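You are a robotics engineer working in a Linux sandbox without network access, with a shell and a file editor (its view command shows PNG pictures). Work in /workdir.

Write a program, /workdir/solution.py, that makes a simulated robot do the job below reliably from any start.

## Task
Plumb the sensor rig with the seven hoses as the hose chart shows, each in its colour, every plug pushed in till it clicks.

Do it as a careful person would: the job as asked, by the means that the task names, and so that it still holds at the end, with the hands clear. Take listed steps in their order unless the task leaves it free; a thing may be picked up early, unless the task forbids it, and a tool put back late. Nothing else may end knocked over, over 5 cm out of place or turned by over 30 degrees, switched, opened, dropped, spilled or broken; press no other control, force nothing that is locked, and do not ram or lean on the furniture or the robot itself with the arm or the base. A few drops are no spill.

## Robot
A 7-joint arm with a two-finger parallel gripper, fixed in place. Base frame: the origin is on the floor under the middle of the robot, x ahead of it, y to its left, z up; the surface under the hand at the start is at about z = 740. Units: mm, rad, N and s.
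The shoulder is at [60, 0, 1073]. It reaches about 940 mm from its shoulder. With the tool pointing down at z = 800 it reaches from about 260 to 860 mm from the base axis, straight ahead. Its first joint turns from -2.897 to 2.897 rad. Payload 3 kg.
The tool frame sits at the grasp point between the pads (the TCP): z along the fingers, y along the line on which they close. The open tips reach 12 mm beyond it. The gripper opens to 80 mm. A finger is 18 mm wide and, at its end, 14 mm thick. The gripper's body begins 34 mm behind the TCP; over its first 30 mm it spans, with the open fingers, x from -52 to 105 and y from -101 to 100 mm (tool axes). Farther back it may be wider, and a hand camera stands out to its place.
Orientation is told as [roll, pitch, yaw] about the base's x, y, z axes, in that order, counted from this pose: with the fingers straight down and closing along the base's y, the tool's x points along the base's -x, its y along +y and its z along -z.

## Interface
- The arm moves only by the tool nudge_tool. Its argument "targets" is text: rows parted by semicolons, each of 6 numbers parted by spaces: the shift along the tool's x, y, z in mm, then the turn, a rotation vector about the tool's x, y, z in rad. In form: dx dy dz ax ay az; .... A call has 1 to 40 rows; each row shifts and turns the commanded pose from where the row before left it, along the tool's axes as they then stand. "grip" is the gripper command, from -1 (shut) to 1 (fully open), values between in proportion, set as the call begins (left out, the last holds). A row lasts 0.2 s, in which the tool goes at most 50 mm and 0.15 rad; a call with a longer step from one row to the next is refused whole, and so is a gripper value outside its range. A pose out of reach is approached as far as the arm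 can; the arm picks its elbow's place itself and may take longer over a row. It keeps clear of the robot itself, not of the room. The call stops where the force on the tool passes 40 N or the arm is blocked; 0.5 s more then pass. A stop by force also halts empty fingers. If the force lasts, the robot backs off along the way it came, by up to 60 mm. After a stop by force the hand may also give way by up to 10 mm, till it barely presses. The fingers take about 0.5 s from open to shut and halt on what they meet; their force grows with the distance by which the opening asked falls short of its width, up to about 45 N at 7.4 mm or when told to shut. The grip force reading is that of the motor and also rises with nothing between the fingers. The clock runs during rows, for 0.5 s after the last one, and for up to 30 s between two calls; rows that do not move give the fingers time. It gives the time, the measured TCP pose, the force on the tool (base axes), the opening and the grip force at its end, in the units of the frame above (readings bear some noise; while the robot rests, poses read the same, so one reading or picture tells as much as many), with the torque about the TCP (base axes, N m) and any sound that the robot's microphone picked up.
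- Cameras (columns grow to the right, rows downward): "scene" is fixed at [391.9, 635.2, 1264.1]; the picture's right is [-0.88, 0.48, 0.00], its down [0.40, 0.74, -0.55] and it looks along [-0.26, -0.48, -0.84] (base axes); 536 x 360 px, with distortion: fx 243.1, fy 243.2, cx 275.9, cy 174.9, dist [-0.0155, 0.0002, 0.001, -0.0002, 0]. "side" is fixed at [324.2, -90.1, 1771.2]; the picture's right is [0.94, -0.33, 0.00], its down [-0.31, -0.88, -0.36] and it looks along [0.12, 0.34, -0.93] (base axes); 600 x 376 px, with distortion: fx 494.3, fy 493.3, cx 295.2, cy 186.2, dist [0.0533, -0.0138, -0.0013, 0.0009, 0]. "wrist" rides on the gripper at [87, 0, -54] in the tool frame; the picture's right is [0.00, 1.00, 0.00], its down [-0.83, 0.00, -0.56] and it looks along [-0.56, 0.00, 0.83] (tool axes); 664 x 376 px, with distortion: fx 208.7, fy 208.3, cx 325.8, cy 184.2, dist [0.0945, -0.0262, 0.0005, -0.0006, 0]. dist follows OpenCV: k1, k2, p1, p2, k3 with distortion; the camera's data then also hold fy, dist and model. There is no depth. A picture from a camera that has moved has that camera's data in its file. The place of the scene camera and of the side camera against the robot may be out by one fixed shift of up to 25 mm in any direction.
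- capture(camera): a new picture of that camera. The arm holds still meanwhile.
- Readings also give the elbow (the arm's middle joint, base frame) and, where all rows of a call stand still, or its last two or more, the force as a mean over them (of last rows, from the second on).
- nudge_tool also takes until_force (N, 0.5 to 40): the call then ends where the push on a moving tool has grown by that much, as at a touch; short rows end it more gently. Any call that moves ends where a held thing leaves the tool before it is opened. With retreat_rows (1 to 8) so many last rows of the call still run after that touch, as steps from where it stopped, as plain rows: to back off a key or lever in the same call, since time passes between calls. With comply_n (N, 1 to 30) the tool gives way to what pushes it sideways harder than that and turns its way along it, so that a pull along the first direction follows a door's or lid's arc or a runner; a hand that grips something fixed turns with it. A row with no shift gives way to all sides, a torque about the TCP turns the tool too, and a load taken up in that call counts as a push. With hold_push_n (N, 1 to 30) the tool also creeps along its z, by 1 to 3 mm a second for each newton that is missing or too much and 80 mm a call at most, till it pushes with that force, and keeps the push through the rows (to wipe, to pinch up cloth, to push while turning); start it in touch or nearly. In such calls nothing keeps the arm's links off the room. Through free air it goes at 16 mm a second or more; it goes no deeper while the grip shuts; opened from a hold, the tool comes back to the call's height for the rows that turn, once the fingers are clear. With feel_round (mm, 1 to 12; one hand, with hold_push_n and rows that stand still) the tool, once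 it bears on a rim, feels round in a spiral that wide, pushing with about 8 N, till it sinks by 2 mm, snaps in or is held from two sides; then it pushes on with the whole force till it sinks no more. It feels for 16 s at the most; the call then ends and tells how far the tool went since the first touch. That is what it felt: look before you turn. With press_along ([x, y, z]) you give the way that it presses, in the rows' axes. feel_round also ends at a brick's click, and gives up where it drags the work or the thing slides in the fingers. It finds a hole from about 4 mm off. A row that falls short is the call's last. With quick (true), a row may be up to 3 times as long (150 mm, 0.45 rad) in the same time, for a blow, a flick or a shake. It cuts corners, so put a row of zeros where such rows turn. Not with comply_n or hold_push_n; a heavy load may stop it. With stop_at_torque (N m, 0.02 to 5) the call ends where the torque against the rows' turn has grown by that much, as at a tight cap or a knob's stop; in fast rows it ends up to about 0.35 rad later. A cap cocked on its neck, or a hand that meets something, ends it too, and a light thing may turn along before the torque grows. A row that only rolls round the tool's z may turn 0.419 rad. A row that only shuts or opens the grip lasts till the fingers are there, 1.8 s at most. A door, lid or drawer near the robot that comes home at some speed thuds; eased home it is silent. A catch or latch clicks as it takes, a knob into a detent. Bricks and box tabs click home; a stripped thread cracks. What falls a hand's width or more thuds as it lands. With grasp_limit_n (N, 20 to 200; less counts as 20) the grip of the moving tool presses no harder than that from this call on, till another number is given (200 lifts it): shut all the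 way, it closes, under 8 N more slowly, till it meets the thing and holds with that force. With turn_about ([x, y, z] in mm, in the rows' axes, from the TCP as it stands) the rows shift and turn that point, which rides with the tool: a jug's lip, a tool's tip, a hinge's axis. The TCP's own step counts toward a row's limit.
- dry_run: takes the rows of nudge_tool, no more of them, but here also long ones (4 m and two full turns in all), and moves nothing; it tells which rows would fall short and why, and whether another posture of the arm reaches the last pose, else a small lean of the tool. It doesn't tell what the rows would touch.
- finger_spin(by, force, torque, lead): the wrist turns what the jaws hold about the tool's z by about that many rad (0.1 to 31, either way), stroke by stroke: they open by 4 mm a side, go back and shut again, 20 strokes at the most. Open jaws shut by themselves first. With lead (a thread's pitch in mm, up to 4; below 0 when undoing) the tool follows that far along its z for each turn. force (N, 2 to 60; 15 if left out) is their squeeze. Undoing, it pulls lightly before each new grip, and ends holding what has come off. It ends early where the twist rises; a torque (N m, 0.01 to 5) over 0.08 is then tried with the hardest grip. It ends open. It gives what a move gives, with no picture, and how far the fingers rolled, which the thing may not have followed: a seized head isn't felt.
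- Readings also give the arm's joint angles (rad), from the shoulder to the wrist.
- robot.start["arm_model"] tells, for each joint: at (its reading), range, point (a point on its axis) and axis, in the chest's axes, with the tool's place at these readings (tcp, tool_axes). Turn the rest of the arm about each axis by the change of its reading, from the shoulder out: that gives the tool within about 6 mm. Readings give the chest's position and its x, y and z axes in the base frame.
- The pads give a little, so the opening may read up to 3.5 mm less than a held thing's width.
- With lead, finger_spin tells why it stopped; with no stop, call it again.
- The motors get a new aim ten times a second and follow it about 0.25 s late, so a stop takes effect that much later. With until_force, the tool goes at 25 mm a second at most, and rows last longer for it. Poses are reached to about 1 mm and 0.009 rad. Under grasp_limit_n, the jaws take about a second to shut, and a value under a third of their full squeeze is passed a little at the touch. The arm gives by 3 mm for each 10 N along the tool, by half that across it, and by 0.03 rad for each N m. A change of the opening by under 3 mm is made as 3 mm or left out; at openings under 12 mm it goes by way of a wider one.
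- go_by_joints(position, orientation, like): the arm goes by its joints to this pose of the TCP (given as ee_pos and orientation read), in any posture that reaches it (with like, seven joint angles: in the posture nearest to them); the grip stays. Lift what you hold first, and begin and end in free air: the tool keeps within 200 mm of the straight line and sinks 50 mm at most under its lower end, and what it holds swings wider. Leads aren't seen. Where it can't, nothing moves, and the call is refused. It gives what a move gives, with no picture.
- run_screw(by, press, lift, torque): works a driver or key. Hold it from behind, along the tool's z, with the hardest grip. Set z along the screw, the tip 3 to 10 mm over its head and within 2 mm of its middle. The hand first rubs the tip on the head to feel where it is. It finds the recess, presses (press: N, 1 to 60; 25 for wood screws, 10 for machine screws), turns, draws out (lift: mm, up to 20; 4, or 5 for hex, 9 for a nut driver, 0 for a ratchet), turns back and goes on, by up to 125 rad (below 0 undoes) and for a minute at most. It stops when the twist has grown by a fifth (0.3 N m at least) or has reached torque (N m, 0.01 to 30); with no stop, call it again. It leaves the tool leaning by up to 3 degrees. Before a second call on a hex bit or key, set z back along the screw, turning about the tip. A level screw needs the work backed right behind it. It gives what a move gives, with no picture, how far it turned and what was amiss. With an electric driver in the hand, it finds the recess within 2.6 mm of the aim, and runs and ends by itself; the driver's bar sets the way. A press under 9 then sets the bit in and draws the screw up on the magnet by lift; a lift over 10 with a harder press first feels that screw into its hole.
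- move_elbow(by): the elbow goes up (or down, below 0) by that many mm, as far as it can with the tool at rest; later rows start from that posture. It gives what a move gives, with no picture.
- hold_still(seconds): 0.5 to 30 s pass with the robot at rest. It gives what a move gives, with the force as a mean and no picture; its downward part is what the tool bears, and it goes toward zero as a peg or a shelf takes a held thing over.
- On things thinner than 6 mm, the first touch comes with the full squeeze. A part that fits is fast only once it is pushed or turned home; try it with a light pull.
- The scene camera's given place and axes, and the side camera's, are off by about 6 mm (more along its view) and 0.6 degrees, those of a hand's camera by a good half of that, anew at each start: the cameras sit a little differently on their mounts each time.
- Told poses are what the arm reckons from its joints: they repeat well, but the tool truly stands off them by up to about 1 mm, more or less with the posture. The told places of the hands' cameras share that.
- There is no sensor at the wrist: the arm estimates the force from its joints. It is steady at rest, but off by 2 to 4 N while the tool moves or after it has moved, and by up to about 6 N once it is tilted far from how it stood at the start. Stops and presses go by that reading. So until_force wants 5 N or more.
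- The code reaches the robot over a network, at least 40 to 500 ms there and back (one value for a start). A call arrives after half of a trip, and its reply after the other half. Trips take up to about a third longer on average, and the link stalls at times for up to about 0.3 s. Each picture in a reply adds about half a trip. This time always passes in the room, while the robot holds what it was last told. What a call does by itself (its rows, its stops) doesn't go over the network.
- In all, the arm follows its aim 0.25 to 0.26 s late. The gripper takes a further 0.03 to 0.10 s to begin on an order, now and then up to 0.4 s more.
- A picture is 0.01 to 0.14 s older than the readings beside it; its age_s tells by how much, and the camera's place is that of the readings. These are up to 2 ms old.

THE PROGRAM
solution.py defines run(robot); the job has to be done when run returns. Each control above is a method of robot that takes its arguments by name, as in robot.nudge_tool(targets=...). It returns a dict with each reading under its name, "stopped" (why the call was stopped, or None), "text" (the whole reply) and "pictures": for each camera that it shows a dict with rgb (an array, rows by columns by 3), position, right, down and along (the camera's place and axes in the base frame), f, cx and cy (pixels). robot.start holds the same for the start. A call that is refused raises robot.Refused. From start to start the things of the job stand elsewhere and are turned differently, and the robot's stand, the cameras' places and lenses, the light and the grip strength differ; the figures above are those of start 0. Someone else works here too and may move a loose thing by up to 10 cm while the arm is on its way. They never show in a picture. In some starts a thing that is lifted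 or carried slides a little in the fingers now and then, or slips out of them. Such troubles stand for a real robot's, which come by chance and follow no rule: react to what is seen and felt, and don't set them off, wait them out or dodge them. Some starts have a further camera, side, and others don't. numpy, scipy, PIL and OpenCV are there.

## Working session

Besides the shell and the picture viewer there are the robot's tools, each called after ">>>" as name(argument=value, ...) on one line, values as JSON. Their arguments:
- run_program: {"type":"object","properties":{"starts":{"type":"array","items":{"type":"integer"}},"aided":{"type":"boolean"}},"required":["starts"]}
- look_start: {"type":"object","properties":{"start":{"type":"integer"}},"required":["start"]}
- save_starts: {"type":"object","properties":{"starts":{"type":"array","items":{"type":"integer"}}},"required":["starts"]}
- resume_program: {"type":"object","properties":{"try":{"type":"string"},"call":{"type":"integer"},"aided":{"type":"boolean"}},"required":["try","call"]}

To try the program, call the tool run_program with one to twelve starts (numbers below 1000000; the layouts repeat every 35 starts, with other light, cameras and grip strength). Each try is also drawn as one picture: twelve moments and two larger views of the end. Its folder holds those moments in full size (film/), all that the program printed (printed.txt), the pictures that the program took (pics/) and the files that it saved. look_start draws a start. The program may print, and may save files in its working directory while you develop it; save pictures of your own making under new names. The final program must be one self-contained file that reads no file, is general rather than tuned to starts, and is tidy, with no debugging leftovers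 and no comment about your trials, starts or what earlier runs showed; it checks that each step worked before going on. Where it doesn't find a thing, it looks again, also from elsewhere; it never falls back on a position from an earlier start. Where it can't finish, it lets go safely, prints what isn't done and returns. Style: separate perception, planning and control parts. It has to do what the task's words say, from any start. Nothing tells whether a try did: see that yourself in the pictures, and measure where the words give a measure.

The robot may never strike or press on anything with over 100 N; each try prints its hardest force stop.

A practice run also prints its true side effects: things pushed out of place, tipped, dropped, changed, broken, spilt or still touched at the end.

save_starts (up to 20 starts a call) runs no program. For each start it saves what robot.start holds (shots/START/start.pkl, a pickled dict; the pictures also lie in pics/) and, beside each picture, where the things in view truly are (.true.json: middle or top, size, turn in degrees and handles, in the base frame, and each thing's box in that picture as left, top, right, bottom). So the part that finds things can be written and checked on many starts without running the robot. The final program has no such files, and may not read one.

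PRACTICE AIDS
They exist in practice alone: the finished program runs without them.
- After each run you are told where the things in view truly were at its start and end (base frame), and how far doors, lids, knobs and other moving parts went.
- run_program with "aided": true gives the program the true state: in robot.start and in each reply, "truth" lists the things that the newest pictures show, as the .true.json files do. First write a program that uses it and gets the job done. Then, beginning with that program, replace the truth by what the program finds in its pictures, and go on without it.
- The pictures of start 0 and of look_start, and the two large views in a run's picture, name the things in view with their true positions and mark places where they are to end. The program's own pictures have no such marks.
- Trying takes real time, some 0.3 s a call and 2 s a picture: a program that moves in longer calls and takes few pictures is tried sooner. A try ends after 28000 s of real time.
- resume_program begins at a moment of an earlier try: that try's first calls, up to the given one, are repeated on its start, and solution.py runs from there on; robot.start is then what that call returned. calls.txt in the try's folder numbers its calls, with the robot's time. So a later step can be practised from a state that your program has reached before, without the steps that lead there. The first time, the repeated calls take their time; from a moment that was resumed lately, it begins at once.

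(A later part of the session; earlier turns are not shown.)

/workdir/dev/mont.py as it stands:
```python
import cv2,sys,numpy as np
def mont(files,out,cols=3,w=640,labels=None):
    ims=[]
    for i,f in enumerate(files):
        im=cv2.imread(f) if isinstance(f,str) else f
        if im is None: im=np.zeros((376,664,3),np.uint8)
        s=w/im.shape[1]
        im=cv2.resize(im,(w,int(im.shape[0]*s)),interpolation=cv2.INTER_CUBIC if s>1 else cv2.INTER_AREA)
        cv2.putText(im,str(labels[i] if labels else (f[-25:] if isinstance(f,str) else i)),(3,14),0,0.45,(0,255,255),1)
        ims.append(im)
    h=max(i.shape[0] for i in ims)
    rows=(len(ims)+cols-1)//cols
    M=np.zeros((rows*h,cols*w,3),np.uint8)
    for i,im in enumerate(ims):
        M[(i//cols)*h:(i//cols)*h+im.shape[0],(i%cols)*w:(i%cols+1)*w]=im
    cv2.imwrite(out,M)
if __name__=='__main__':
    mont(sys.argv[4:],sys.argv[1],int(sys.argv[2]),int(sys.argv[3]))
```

View /workdir/view/a.png

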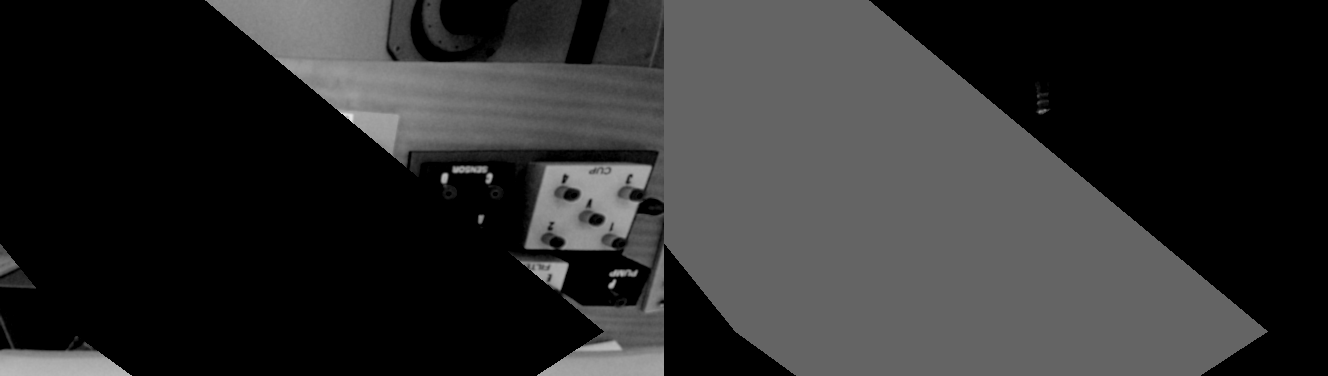

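```bash
cd /workdir && ls -la . src dev runs | head -100 && cat src/a_head.py
```

```text
.:
total 52
drwxr-xr-x  9 agent agent  4096 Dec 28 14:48 .
drwxr-xr-x 22 root  root   4096 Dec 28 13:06 ..
drwxr-xr-x  2 agent agent  4096 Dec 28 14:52 dev
drwxr-xr-x  2 agent agent  4096 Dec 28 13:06 pics
drwxr-xr-x 18 agent agent  4096 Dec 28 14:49 runs
drwxr-xr-x 37 agent agent  4096 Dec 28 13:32 shots
-rw-r--r--  1 agent agent 15819 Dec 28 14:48 solution.py
drwxr-xr-x  2 agent agent  4096 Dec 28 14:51 src
drwxr-xr-x  3 agent agent  4096 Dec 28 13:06 start0
drwxr-xr-x  2 agent agent  4096 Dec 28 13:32 view

dev:
total 108
drwxr-xr-x 2 agent agent 4096 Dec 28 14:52 .
drwxr-xr-x 9 agent agent 4096 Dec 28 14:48 ..
-rw-r--r-- 1 agent agent 2325 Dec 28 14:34 base.py
-rw-r--r-- 1 agent agent 1647 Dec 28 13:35 camlib.py
-rw-r--r-- 1 agent agent 1395 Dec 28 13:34 e1.py
-rw-r--r-- 1 agent agent 2134 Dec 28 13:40 e2.py
-rw-r--r-- 1 agent agent 2082 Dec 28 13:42 e3.py
-rw-r--r-- 1 agent agent 1695 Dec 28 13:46 e4.py
-rw-r--r-- 1 agent agent 2535 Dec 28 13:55 e5.py
-rw-r--r-- 1 agent agent 2545 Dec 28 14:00 e6.py
-rw-r--r-- 1 agent agent 3458 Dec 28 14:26 e7.py
-rw-r--r-- 1 agent agent 3419 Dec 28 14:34 e8.py
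-rw-r--r-- 1 agent agent 2463 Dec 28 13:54 feas.py
-rw-r--r-- 1 agent agent 2023 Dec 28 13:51 findrig.py
-rw-r--r-- 1 agent agent 2534 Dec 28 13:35 fitrig.py
-rw-r--r-- 1 agent agent 2667 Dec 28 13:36 fitrig2.py
-rw-r--r-- 1 agent agent 1480 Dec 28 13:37 kin.py
-rw-r--r-- 1 agent agent  214 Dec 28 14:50 lib.py
-rw-r--r-- 1 agent agent  834 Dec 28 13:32 mont.py
-rw-r--r-- 1 agent agent 1310 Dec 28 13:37 reach.py
-rw-r--r-- 1 agent agent  874 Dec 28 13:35 rig0.npz
-rw-r--r-- 1 agent agent  874 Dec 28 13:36 rig1.npz
-rw-r--r-- 1 agent agent 2237 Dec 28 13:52 rigs.pkl
-rw-r--r-- 1 agent agent  686 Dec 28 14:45 surround.py
-rw-r--r-- 1 agent agent 1792 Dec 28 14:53 t_det.py
-rw-r--r-- 1 agent agent 2102 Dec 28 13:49 wire.py
-rw-r--r-- 1 agent agent 1219 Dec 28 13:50 wire2.py

runs:
total 72
drwxr-xr-x 18 agent agent 4096 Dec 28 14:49 .
drwxr-xr-x  9 agent agent 4096 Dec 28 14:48 ..
drwxr-xr-x  4 agent agent 4096 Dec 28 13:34 003_start0
drwxr-xr-x  4 agent agent 4096 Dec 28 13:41 004_start0
drwxr-xr-x  4 agent agent 4096 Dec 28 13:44 005_start0
drwxr-xr-x  4 agent agent 4096 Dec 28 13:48 006_start0
drwxr-xr-x  4 agent agent 4096 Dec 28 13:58 007_start0
drwxr-xr-x  4 agent agent 4096 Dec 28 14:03 008_start0
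drwxr-xr-x  4 agent agent 4096 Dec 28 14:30 009_start0
drwxr-xr-x  4 agent agent 4096 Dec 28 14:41 010_start0
drwxr-xr-x  4 agent agent 4096 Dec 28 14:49 011_start10
drwxr-xr-x  4 agent agent 4096 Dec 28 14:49 011_start12
drwxr-xr-x  4 agent agent 4096 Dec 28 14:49 011_start19
drwxr-xr-x  4 agent agent 4096 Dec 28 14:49 011_start22
drwxr-xr-x  4 agent agent 4096 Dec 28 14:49 011_start26
drwxr-xr-x  4 agent agent 4096 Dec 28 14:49 011_start29
drwxr-xr-x  4 agent agent 4096 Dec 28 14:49 011_start33
drwxr-xr-x  4 agent agent 4096 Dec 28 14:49 011_start5

src:
total 40
drwxr-xr-x 2 agent agent  4096 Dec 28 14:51 .
drwxr-xr-x 9 agent agent  4096 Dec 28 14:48 ..
-rw-r--r-- 1 agent agent  4889 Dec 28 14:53 a_head.py
-rw-r--r-- 1 agent agent 14629 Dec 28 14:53 b_see.py
-rw-r--r-- 1 agent agent  3108 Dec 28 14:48 d_arm.py
-rw-r--r-- 1 agent agent  2154 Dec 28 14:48 x_collect.py
"""Plumb the sensor rig with the seven hoses of the hose chart.

A lying plug is taken by its barrel with the hand leaning back over the hose. At its port the
slanted tip is slid over the rim until it drops into the hole; the hand goes on, which swings the
plug upright between the pads, and then pushes it home. The far end of the hose is laid out on a
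free spot beside the rig, from where it is plugged in the same way.

Units are mm, rad and N, in the robot's base frame unless a name says otherwise.
"""
import itertools
from dataclasses import dataclass, replace

import cv2
import numpy as np
from scipy.optimize import least_squares, minimize
from scipy.spatial import ConvexHull
from scipy.spatial.transform import Rotation

# ======================================================================================
# The job and the shapes of its parts
# ======================================================================================

CHART = (("white", "HV"), ("white", "FG"), ("white", "PE"),
         ("red", "1B"), ("yellow", "2C"), ("blue", "4A"), ("green", "3D"))

# The rig's frame: x to its back, y to its left, z up, with the origin on the bench under port V.
PORTS = {"1": (32, 38, 55), "2": (32, -38, 55), "3": (-32, 38, 55), "4": (-32, -38, 55),
         "V": (0, 0, 55), "A": (28, -119.3, 45), "B": (28, -175.4, 45),
         "C": (-30, -119.3, 45), "D": (-30, -175.4, 45), "P": (107.6, 46, 69),
         "E": (107.6, -26, 59), "F": (107.6, -74, 59), "G": (107.6, -136.2, 59),
         "H": (107.6, -184.3, 59)}
# Boxes of the rig as x from, x to, y from, y to, top.
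BLOCKS = ((-81, 140, -217, 106, 12), (-65, 54, -62, 62, 40), (-65, 51, -200, -94, 30),
          (70, 127, -205, -115, 44), (70, 127, -93, -7, 44), (69, 128, 16, 92, 54),
          (-21, 5, 62, 106, 41))
BENCH_Z = 740.0
MAT = 8.0

# A plug is measured from the middle of its coloured barrel.
BARREL_RADIUS, BARREL_HALF, TIP = 6.5, 12.0, 22.0

UP = np.array([0.0, 0.0, 1.0])
deg = np.radians


# ======================================================================================
# Geometry
# ======================================================================================

def unit(vector):
    return np.asarray(vector, float) / np.linalg.norm(vector)


def level(heading):
    """The level unit vector with this heading."""
    return np.array([np.cos(heading), np.sin(heading), 0.0])


def heading_of(vector):
    return np.arctan2(vector[1], vector[0])


def wrap(angle):
    return (angle + np.pi) % (2 * np.pi) - np.pi


def tool_axes(heading, tilt):
    """The tool's axes with the camera's side towards `heading` and lowered by `tilt`."""
    ahead = level(heading)
    x = ahead * np.cos(tilt) - UP * np.sin(tilt)
    z = -UP * np.cos(tilt) - ahead * np.sin(tilt)
    return np.column_stack([x, np.cross(z, x), z])


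@dataclass
class Pose:
    """A pose of the tool whose fingers close along a level line."""
    position: np.ndarray
    heading: float
    tilt: float

    @property
    def axes(self):
        return tool_axes(self.heading, self.tilt)

    def shifted(self, shift):
        return replace(self, position=self.position + shift)

    def at_height(self, z):
        return self.shifted(UP * (z - self.position[2]))

    @staticmethod
    def placing(point_in_tool, point, heading, tilt):
        """The pose that brings a point of the tool to a point of the room."""
        return Pose(point - tool_axes(heading, tilt) @ point_in_tool, heading, tilt)


@dataclass
class Rig:
    origin: np.ndarray
    yaw: float

    @property
    def axes(self):
        return Rotation.from_euler("z", self.yaw).as_matrix()

    def to_base(self, points):
        return np.asarray(points, float) @ self.axes.T + self.origin

    def to_rig(self, points):
        return (np.asarray(points, float) - self.origin) @ self.axes

    def port(self, name):
        return self.to_base(PORTS[name])

    def floor(self, points):
        """The height of the bench or of the rig's blocks under points."""
        x, y, _ = np.moveaxis(self.to_rig(points), -1, 0)
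        tops = [top * ((x > x0) & (x < x1) & (y > y0) & (y < y1)) for x0, x1, y0, y1, top in BLOCKS]
        return self.origin[2] + np.max(tops, axis=0)


@dataclass
class Plug:
    """The middle of a plug's barrel and the direction of its tip."""
    centre: np.ndarray
    axis: np.ndarray
    score: float = 0.0


def prism(profile, y_from, y_to):
    return np.array([(x, y, z) for x, z in profile for y in (y_from, y_to)], float)


def finger_corners(opening):
    """Corner points of the two fingers in the tool's frame."""
    half = opening / 2
    finger = np.vstack([prism([(-9, 12), (9, 12)], half, half + 14), prism([(-11, -34), (11, -34)], half, half + 36)])
    return [finger, finger * [1, -1, 1]]


PALM = prism([(21, -34), (-21, -34), (32, -95), (-32, -95), (32, -126), (-32, -126)], -102, 102)
```

```bash
cd /workdir && cat src/b_see.py
```

```text
# ======================================================================================
# Perception
# ======================================================================================

class View:
    """A picture with its camera.

    `error` is the camera's shift and turn on its mount, `gains` undo its colour cast, and
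    `covers` are the corner points of the bodies that ride in front of it.
    """

    def __init__(self, picture, error=np.zeros(6), gains=np.ones(3), covers=()):
        self.picture, self.gains, self.covers = picture, gains, covers
        self.rgb = picture["rgb"]
        self._likeness = {}
        u, _, vt = np.linalg.svd(np.column_stack([picture[k] for k in ("right", "down", "along")]))
        self.told_axes = u @ vt
        self.focal = np.array([picture["f"], picture.get("fy", picture["f"])])
        self.middle = np.array([picture["cx"], picture["cy"]])
        self.lens = picture.get("dist", [0.0] * 5)
        self.correct(error)

    def correct(self, error):
        self.position = np.array(self.picture["position"], float) + self.told_axes @ error[:3]
        self.axes = self.told_axes @ Rotation.from_rotvec(error[3:]).as_matrix()

    def project(self, points):
        """Pixels of points (..., 3); what lies behind the camera lands far outside the picture."""
        local = (points - self.position) @ self.axes
        depth = np.maximum(local[..., 2], 1.0)
        x, y = local[..., 0] / depth, local[..., 1] / depth
        r2 = x * x + y * y
        k1, k2, p1, p2, k3 = self.lens[:5]
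        gain = 1 + r2 * (k1 + r2 * (k2 + r2 * k3))
        pixels = np.stack([x * gain + 2 * p1 * x * y + p2 * (r2 + 2 * x * x),
                           y * gain + 2 * p2 * x * y + p1 * (r2 + 2 * y * y)], -1)
        pixels = pixels * self.focal + self.middle
        pixels[r2 > 3.3] = -1000.0
        return pixels

    def shows(self, points, border=0):
        pixels = self.project(points)
        size = np.array(self.rgb.shape[1::-1])
        return np.all((pixels >= border) & (pixels <= size - 1 - border), axis=-1)

    def sample(self, image, points, outside=0.0):
        """Values of an image of this view at the pixels of points (..., 3)."""
        pixels = self.project(points).astype(np.float32)
        rows = pixels.reshape(-1, pixels.shape[-2], 2)
        values = cv2.remap(image, rows, None, cv2.INTER_LINEAR, borderValue=outside)
        return values.reshape(pixels.shape[:-1] + image.shape[2:])

    def likeness(self, colour):
        """An image that is about 1 higher on a hose of this colour than around it; NaN if covered."""
        if colour not in self._likeness:
            rgb = cv2.GaussianBlur(self.rgb * self.gains, (0, 0), 0.6).astype(np.float32)
            r, g, b = np.moveaxis(rgb / (rgb.sum(-1, keepdims=True) + 12), -1, 0)
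            if colour == "white":
                image = np.log(rgb.min(-1) + 25) / 0.35
            else:
                image = {"red": (r - g - 0.17) / 0.22, "yellow": (np.minimum(r, g) - b - 0.09) / 0.18,
                         "blue": (b - g - 0.06) / 0.2, "green": (g - np.maximum(r, b) - 0.08) / 0.14}[colour].clip(0, 1.1)
            for corners in self.covers:
                pixels = self.project(corners).astype(np.int32)
                cv2.fillConvexPoly(image, cv2.convexHull(pixels[pixels[:, 0] > -1000]), float("nan"))
            self._likeness[colour] = image
        return self._likeness[colour]

    def colour_at(self, colour, points):
        return self.sample(self.likeness(colour), points, np.nan)


def level_grid(centre, half_x, half_y, step):
    """Points (rows along y, columns along x, 3) of a level rectangle."""
    x, y = np.meshgrid(np.arange(-half_x, half_x + step / 2, step),
                       np.arange(-half_y, half_y + step / 2, step))
    return np.stack([x, y, np.zeros_like(x)], -1) + centre


def find_rig(view):
    """Search a view for the pattern of the orange port caps; gives (caps matched, rig)."""
    step, pad = 3.0, 80
    red, green, blue = np.moveaxis(view.rgb.astype(np.float32), -1, 0)
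    orange = np.minimum(red - green, 2.5 * (green - blue) + 10).clip(0) / (red + green + blue + 40)
    grid = level_grid(np.array([540.0, 0.0, BENCH_Z]), 450, 750, step)
    caps = {}
    for height in {port[2] for port in PORTS.values()}:
        seen = cv2.GaussianBlur(view.sample(orange, grid + UP * height), (0, 0), 1.3)
        spots = cv2.GaussianBlur(cv2.morphologyEx(seen, cv2.MORPH_TOPHAT, np.ones((9, 9))), (0, 0), 1)
        caps[height] = np.pad(((spots - 0.01) / 0.05).clip(0, 1), pad)
    rows, columns = grid.shape[:2]
    best = (0.0, None)
    for yaw in deg(np.arange(-180, 180, 2.0)):
        votes = np.zeros((rows, columns), np.float32)
        for x, y, height in Rig(np.zeros(3), yaw).to_base(list(PORTS.values())):
            row, column = round(y / step) + pad, round(x / step) + pad
            votes += caps[round(height, 1)][row:row + rows, column:column + columns]
        _, score, _, (column, row) = cv2.minMaxLoc(cv2.GaussianBlur(votes, (0, 0), 1))
        if score > best[0]:
            best = (score, Rig(grid[row, column], yaw))
    return best


def match_port(view, guess, reach):
    """Find an empty port's ring within `reach` of a guess; gives (likeness, place on its level)."""
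    step, half = 0.4, 6.4
    if not view.shows(guess[None], 8)[0]:
        return 0.0, guess
    radius = np.linalg.norm(level_grid(np.zeros(3), half, half, step), axis=-1)
    ring = cv2.GaussianBlur((radius > 3.2).astype(np.float32), (0, 0), 1.3)
    warmth = view.rgb[..., 0].astype(np.float32) - view.rgb[..., 2]
    patch = view.sample(warmth, level_grid(guess, reach + half, reach + half, step))
    scores = cv2.matchTemplate(patch, ring, cv2.TM_CCOEFF_NORMED, mask=(radius < 6.2).astype(np.float32))
    scores = np.nan_to_num(scores, posinf=0, neginf=0)
    _, score, _, (column, row) = cv2.minMaxLoc(scores)
    if min(row, column) == 0 or max(row, column) == len(scores) - 1:
        return 0.0, guess

    def peak(before, after):
        return 0.5 * (before - after) / min(before - 2 * score + after, -1e-6)

    x = column + peak(scores[row, column - 1], scores[row, column + 1])
    y = row + peak(scores[row - 1, column], scores[row + 1, column])
    return score, guess + np.array([x * step - reach, y * step - reach, 0.0])


def fit_rig(views, rig, error, free_camera, names=tuple(PORTS)):
    """Refine the rig's pose, and the camera's mounting if free, from the empty ports in the views.

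    Gives (rig, camera error, number of sightings that agree).
    """
    values = np.r_[rig.origin, rig.yaw, error]
    first = values.copy()
    slack = np.r_[30, 30, 4, 0.2, 8, 8, 8, 0.02, 0.02, 0.02]
    if not free_camera:
        slack[2], slack[4:] = 0.01, slack[4:] * 1e-4
    agreeing = 0
    for reach in (16.0, 6.0, 4.0):
        sightings = []
        for view in views:
            view.correct(values[4:])
            found = {name: match_port(view, Rig(values[:3], values[3]).port(name), reach) for name in names}
            found = {name: place for name, (score, place) in found.items() if score > 0.75}
            if found:
                pixels = view.project(np.array(list(found.values())))
                sightings.append((view, np.array([PORTS[name] for name in found]), pixels))
        if not sightings:
            return rig, error, 0

        def misfit(scaled):
            trial = first + scaled * slack
            misses = []
            for view, ports, pixels in sightings:
                view.correct(trial[4:])
                misses.append((view.project(Rig(trial[:3], trial[3]).to_base(ports)) - pixels).ravel())
            return np.r_[np.concatenate(misses), 0.4 * scaled]

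        result = least_squares(misfit, (values - first) / slack, loss="soft_l1", f_scale=0.5)
        values = first + result.x * slack
        agreeing = int(np.sum(np.linalg.norm(result.fun[:-10].reshape(-1, 2), axis=1) < 1.5))
    return Rig(values[:3], values[3]), values[4:], agreeing


def colour_gains(views, rig):
    """The factors that make the top of the rig's grey block read neutral."""
    top = rig.to_base(level_grid(UP * BLOCKS[1][4], 50, 50, 5))
    pixels = np.concatenate([view.sample(view.rgb, top)[view.shows(top)] for view in views])
    grey = np.median(pixels, axis=0)
    return grey.mean() / grey


def known_mean(values, axis=None, unknown=np.nan):
    """The mean of the values that are not NaN."""
    known = np.isfinite(values)
    count = known.sum(axis)
    return np.where(count > 0, np.where(known, values, 0).sum(axis) / np.maximum(count, 1), unknown)


def barrel_outline(plug, eye, grow):
    """Points on the outline of a barrel, enlarged by `grow`, as seen from `eye`.

    Gives four rows: the two sides, then the end at the tip and the end at the hose.
    """
    ray = unit(plug.centre - eye)
    side = unit(np.cross(plug.axis, ray))
    bulge = np.cross(plug.axis, side) * np.sign(plug.axis @ ray)
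    along = np.outer(np.linspace(-9.5, 9.5, 6), plug.axis)
    angles = deg([-58, -48, -38, 38, 48, 58])
    radius, half = BARREL_RADIUS + grow, BARREL_HALF + grow
    end = half * plug.axis + radius * (np.outer(np.sin(angles), side) + np.outer(np.cos(angles), bulge))
    return plug.centre + np.stack([along + radius * side, along - radius * side, end, -end])


def outline_contrasts(view, colour, plug, width):
    """How much more of the colour lies inside than outside the four parts of a plug's outline."""
    rings = np.stack([barrel_outline(plug, view.position, grow) for grow in (-width, width)])
    inner, outer = view.colour_at(colour, rings)
    return known_mean((inner - outer).clip(-0.5, 1.5), axis=1)


def barrel_score(views, colour, plug):
    """How well the views show an evenly coloured barrel, set off all round, at this place."""
    scores = []
    for view in views:
        inside = view.colour_at(colour, np.concatenate([barrel_outline(plug, view.position, g) for g in (-3, -5.5)]))
        around = view.colour_at(colour, barrel_outline(plug, view.position, 2.5))
        if np.isfinite(inside).all() and np.isfinite(around).mean() > 0.7:
            dimmest, brightest = np.percentile(inside, [15, 85])
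            set_off = min(1.0, dimmest - np.nanpercentile(around, 75))
            scores.append(set_off - max(0.0, brightest - dimmest - 0.6))
    return float(np.mean(scores)) if scores else 0.0


def hose_behind(views, colour, plug):
    """How clearly a hose leaves the end of the plug that is taken for its rear."""
    scores = []
    for view in views:
        side = unit(np.cross(plug.axis, plug.centre - view.position))
        behind = plug.centre - np.outer([24, 27, 30, 33, 36], plug.axis)
        fan = view.colour_at(colour, behind[:, None] + np.outer(np.arange(-9, 9.1, 1.5), side))
        scores.append(known_mean(fan[:, 2:-2].max(axis=1) - np.median(fan, axis=1)))
    return known_mean(np.array(scores), unknown=0.0)


def fit_plug(views, colour, guess, rests_at=None):
    """Fit a plug to its outlines in the views, lying flat at the height `rests_at` if that is given."""
    def plug_at(values):
        rise, z = (0.0, rests_at) if rests_at is not None else (values[3] / 12, values[4])
        return Plug(np.r_[values[:2], z], level(values[2] / 12) * np.cos(rise) + UP * np.sin(rise))

    def contrasts(values, width):
        return known_mean(np.array([outline_contrasts(view, colour, plug_at(values), width) for view in views]), 0, 0.0)

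    values = np.r_[guess.centre[:2], 12 * heading_of(guess.axis), 12 * np.arcsin(guess.axis[2]), guess.centre[2]]
    values = values[:3 if rests_at is not None else 5]
    for width in (2.2, 1.2):
        simplex = values + np.vstack([np.zeros(len(values)), np.eye(len(values)) * width])
        values = minimize(lambda trial: -contrasts(trial, width).mean(), values, method="Nelder-Mead",
                          options={"initial_simplex": simplex, "xatol": 0.1, "fatol": 0.003}).x
    plug = plug_at(values)
    turned = replace(plug, axis=-plug.axis)
    if hose_behind(views, colour, turned) > hose_behind(views, colour, plug):
        plug = turned
    return replace(plug, score=barrel_score(views, colour, plug))


def barrel_kernels(angle, step):
    """Averaging kernels for three strips inside a flat barrel and four strips around it."""
    grid = level_grid(np.zeros(3), 20, 20, step)
    along, across = grid @ level(angle), grid @ level(angle + np.pi / 2)

    def strip(along_at, along_half, across_at, across_half):
        weights = ((along_half - np.abs(along - along_at)) / step + 0.5).clip(0, 1)
        weights *= ((across_half - np.abs(across - across_at)) / step + 0.5).clip(0, 1)
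        return (weights / weights.sum()).astype(np.float32)

    return ([strip(0, 9, offset, 1.5) for offset in (-3.7, 0, 3.7)],
            [strip(0, 9, offset, 1.5) for offset in (-10, 10)]
            + [(strip(end, 2, -6, 1.5) + strip(end, 2, 6, 1.5)) / 2 for end in (-17.5, 17.5)])


def barrel_guesses(views, colour, rig, centre, reach, heights):
    """Rough places of barrels around a point, the likeliest first."""
    step = 2.0
    angles = deg(np.arange(0, 180, 15))
    kernels = [barrel_kernels(angle, step) for angle in angles]
    grid = level_grid(centre * [1, 1, 0], reach + 20, reach + 20, step)
    scores = np.zeros((len(heights), len(angles)) + grid.shape[:2], np.float32)
    for i, height in enumerate(heights):
        maps = [view.colour_at(colour, grid + UP * height) for view in views]
        seen = [cv2.erode(np.isfinite(m).astype(np.uint8), np.ones((11, 11)), borderValue=0) for m in maps]
        for image, valid in zip(maps, seen):
            image = np.nan_to_num(image, nan=float(known_mean(image, unknown=0.0)))
            for j, (inside, around) in enumerate(kernels):
                contrast = (np.min([cv2.filter2D(image, -1, kernel) for kernel in inside], axis=0)
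                            - np.max([cv2.filter2D(image, -1, kernel) for kernel in around], axis=0))
                scores[i, j] += contrast.clip(-0.3, 1) * valid
        scores[i] /= np.maximum(np.sum(seen, axis=0), 1 if len(heights) < 3 else 2)
        scores[i][rig.floor(grid) > height - 3] = 0
    best = scores.max(axis=(0, 1))
    guesses = []
    while len(guesses) < 10:
        _, score, _, (column, row) = cv2.minMaxLoc(best)
        if score < 0.12:
            break
        i, j = np.unravel_index(scores[:, :, row, column].argmax(), scores.shape[:2])
        guesses.append(Plug(grid[row, column] + UP * heights[i], level(angles[j]), score))
        cv2.circle(best, (column, row), 6, 0.0, -1)
    return guesses
```

```bash
cd /workdir && cat src/d_arm.py src/x_collect.py dev/lib.py dev/t_det.py
```

```text
# ======================================================================================
# Control
# ======================================================================================

class Trouble(Exception):
    """A step that did not work out."""


class Arm:
    """The robot's controls in terms of poses."""

    def __init__(self, robot):
        self.robot = robot
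        self.reading = robot.start
        self.camera_error = np.zeros(6)

    @property
    def axes(self):
        return Rotation.from_euler("xyz", self.reading["orientation"]).as_matrix() @ np.diag([-1.0, 1.0, -1.0])

    @property
    def pose(self):
        axes = self.axes
        return Pose(np.array(self.reading["ee_pos"], float),
                    np.arctan2(axes[0, 1], -axes[1, 1]), np.arctan2(-axes[2, 0], -axes[2, 2]))

    @property
    def force(self):
        return np.array(self.reading.get("mean force") or self.reading["force"], float)

    @staticmethod
    def _unwound(pose):
        """The heading counted so that turning between two of them avoids the wrist's stop."""
        middle = heading_of(pose.position) + deg(225)
        return middle + wrap(pose.heading - middle)

    def _rows(self, poses, step, turn):
        """Rows that lead through the poses in steps of at most `step` and `turn`."""
        rows, last, position, axes = [], self.pose, self.pose.position, self.axes
        for pose in poses:
            start, end = (np.r_[p.position, self._unwound(p), p.tilt] for p in (last, pose))
            change = end - start
            count = int(max(1, np.ceil(np.linalg.norm(change[:3]) / step), np.ceil(np.linalg.norm(change[3:]) / turn)))
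            for stage in start + np.outer(np.arange(1, count + 1) / count, change):
                next_axes = tool_axes(*stage[3:])
                rows.append(np.r_[axes.T @ (stage[:3] - position), Rotation.from_matrix(axes.T @ next_axes).as_rotvec()])
                position, axes = stage[:3], next_axes
            last = pose
        return rows

    @staticmethod
    def _text(rows):
        return "; ".join(" ".join("%.5f" % value for value in row) for row in rows)

    def _send(self, rows, **options):
        """Run rows; tells whether all of them ran."""
        for first in range(0, len(rows), 40):
            self.reading = self.robot.nudge_tool(targets=self._text(rows[first:first + 40]), **options)
            if self.reading["stopped"]:
                return False
        return True

    def move(self, *poses, speed=200.0, **options):
        return self._send(self._rows(poses, speed * 0.2, 0.13), **options)

    def shift(self, *shifts, rest=0, **options):
        """Shift the commanded pose by one vector a row, then stand still for `rest` rows."""
        rows = [np.r_[self.axes.T @ shift, 0, 0, 0] for shift in shifts] + [np.zeros(6)] * rest
        return self._send(rows, **options)

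    def grip(self, opening, **options):
        self.shift(rest=1, grip=opening / 40 - 1, **options)

    def look(self):
        return View(self.robot.capture(camera="wrist")["pictures"]["wrist"], self.camera_error)


import pickle, time
CAMERA=np.array([87.,0,-54]); ALONG=np.array([-0.56,0,0.83])
def viewing(point,heading,tilt,distance): return Pose.placing(CAMERA+ALONG*distance,point,heading,tilt)
def run(robot):
    arm=Arm(robot); t=time.process_time()
    found=[find_rig(View(p)) for p in robot.start['pictures'].values()]
    print([(round(s,1),r.origin,round(np.degrees(r.yaw))) for s,r in found],time.process_time()-t)
    rig=max(found,key=lambda f:f[0])[1]
    mid=rig.to_base((20,-65,55)); views=[]; log={}
    for h,t,d in ((100,-30,270),(180,-10,230),(265,10,260),(265,-35,230)):
        pose=viewing(mid,rig.yaw+deg(h),deg(t),d)
        if h==100:
            r=robot.dry_run(targets=arm._text(arm._rows([pose],400,1.5))); print({k:v for k,v in r.items()})
            r=robot.dry_run(targets=arm._text(arm._rows([pose,pose.shifted(np.array([500,0,0]))],200,1.5))); print({k:v for k,v in r.items()})
            arm.move(pose.at_height(max(arm.pose.position[2],1000)),grip=-0.3)
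        arm.move(pose); print(pose.position.round(),(arm.pose.position-pose.position).round(1),arm.reading['joint angles'],arm.reading['time_s'])
        views.append(arm.look())
    t=time.process_time()
    rig,e,n=fit_rig(views,rig,np.zeros(6),True); print(rig,e.round(4),n,time.process_time()-t); arm.camera_error=e
    log['rig']=(rig.origin,rig.yaw); log['e']=e; log['cal']=[v.picture for v in views]; log['mats']=[]
    for l,h in ((190,265),(-330,180)):
        for f,hh,t in ((-40,h,-20),(70,h,-34)):
            pose=viewing(rig.to_base((f,l,14)),rig.yaw+deg(hh),deg(t),300); arm.move(pose); log['mats'].append(arm.look().picture)
            print(pose.position.round(),(arm.pose.position-pose.position).round(1),arm.reading['stopped'])
    log['truth']=arm.reading.get('truth')
    pickle.dump(log,open('log.pkl','wb'))
    pose=viewing(rig.to_base((0,-100,14)),rig.yaw+deg(250),deg(0),300); arm.move(pose); cmd=arm.pose.position
    for d in ((0,0,-20),(0,0,0),(0,0,-10),(0,0.5,0),(0,0.5,0),(0,0.5,0),(0,-0.5,0),(0,-0.5,0),(0,0,-5),(10,0,0),(0,0,0),(0,0,30)):
        arm.shift(np.array(d,float)); cmd=cmd+d; print(d,(arm.pose.position-cmd).round(1),arm.force)
import sys,pickle,glob,json,time; sys.path.insert(0,'/workdir/dev')
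for f in ('a_head','b_see'): exec(open('/workdir/src/%s.py'%f).read())
from mont import mont
def bgr(x): return np.ascontiguousarray(x[:,:,::-1])
exec(open('/workdir/dev/lib.py').read())
np.set_printoptions(precision=1,suppress=True,linewidth=200)
def covers(p,w=28):
    R=np.column_stack([p[k] for k in ('right','down','along')]); C=np.column_stack([[0,1,0],[-0.83,0,-0.56],[-0.56,0,0.83]]); C/=np.linalg.norm(C,axis=0)
    T=R@C.T; t=np.array(p['position'])-T@[87,0,-54]
    return [c@T.T+t for c in finger_corners(w)+[np.array([(x,y,z) for x,z in ((22,-33),(22,-45),(-21,-33)) for y in range(-100,101,10)],float)]]
for s in (5,10,12,19,26,29,33,22):
    L=pickle.load(open(f'/workdir/runs/011_start{s}/log.pkl','rb')); rig=Rig(*L['rig']); e=L['e']
    g=colour_gains([View(p,e) for p in L['cal']],rig)
    M=[View(p,e,g,covers(p)) for p in L['mats']]
    if s==10: cv2.imwrite('view/a.png',np.hstack([np.nan_to_num((M[2].likeness('white')-12)*60),np.nan_to_num(M[1].likeness('green')*200,nan=100)]))
    T=[t for t in L['truth'] if 'plug' in t['name']]
    for col in ('red','yellow','blue','green','white'):
        vs=M[2:] if col=='white' else M[:2]; t=time.process_time()
        G=barrel_guesses(vs,col,rig,rig.to_base((0,-330 if col=='white' else 190,0)),190,[754.5]); t1=time.process_time()
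        out=[]
        for gs in G:
            p=fit_plug(vs,col,gs,754.5); P=[np.array(t['centre']) for t in T if t['name'].startswith(col)]
            d=min([p.centre+p.axis-q for q in P],key=np.linalg.norm) if P else np.zeros(3)
            if p.score>0.1 or 'X' not in ('X' if np.linalg.norm(d)>6 else '') and P: out.append('%.2f/%.2f/%.2f%s%s'%(gs.score,p.score,hose_behind(vs,col,p),'' if p.axis@(rig.origin-p.centre)>0 else 'REV','X%s'%rig.to_rig(p.centre)[:2].round() if np.linalg.norm(d)>6 else '(%.1f,%.1f)'%(d@p.axis,np.cross(p.axis,d)[2]) if P else ''))
        print(s,col,'%.1f %.1f'%(t1-t,time.process_time()-t1),*out)
```

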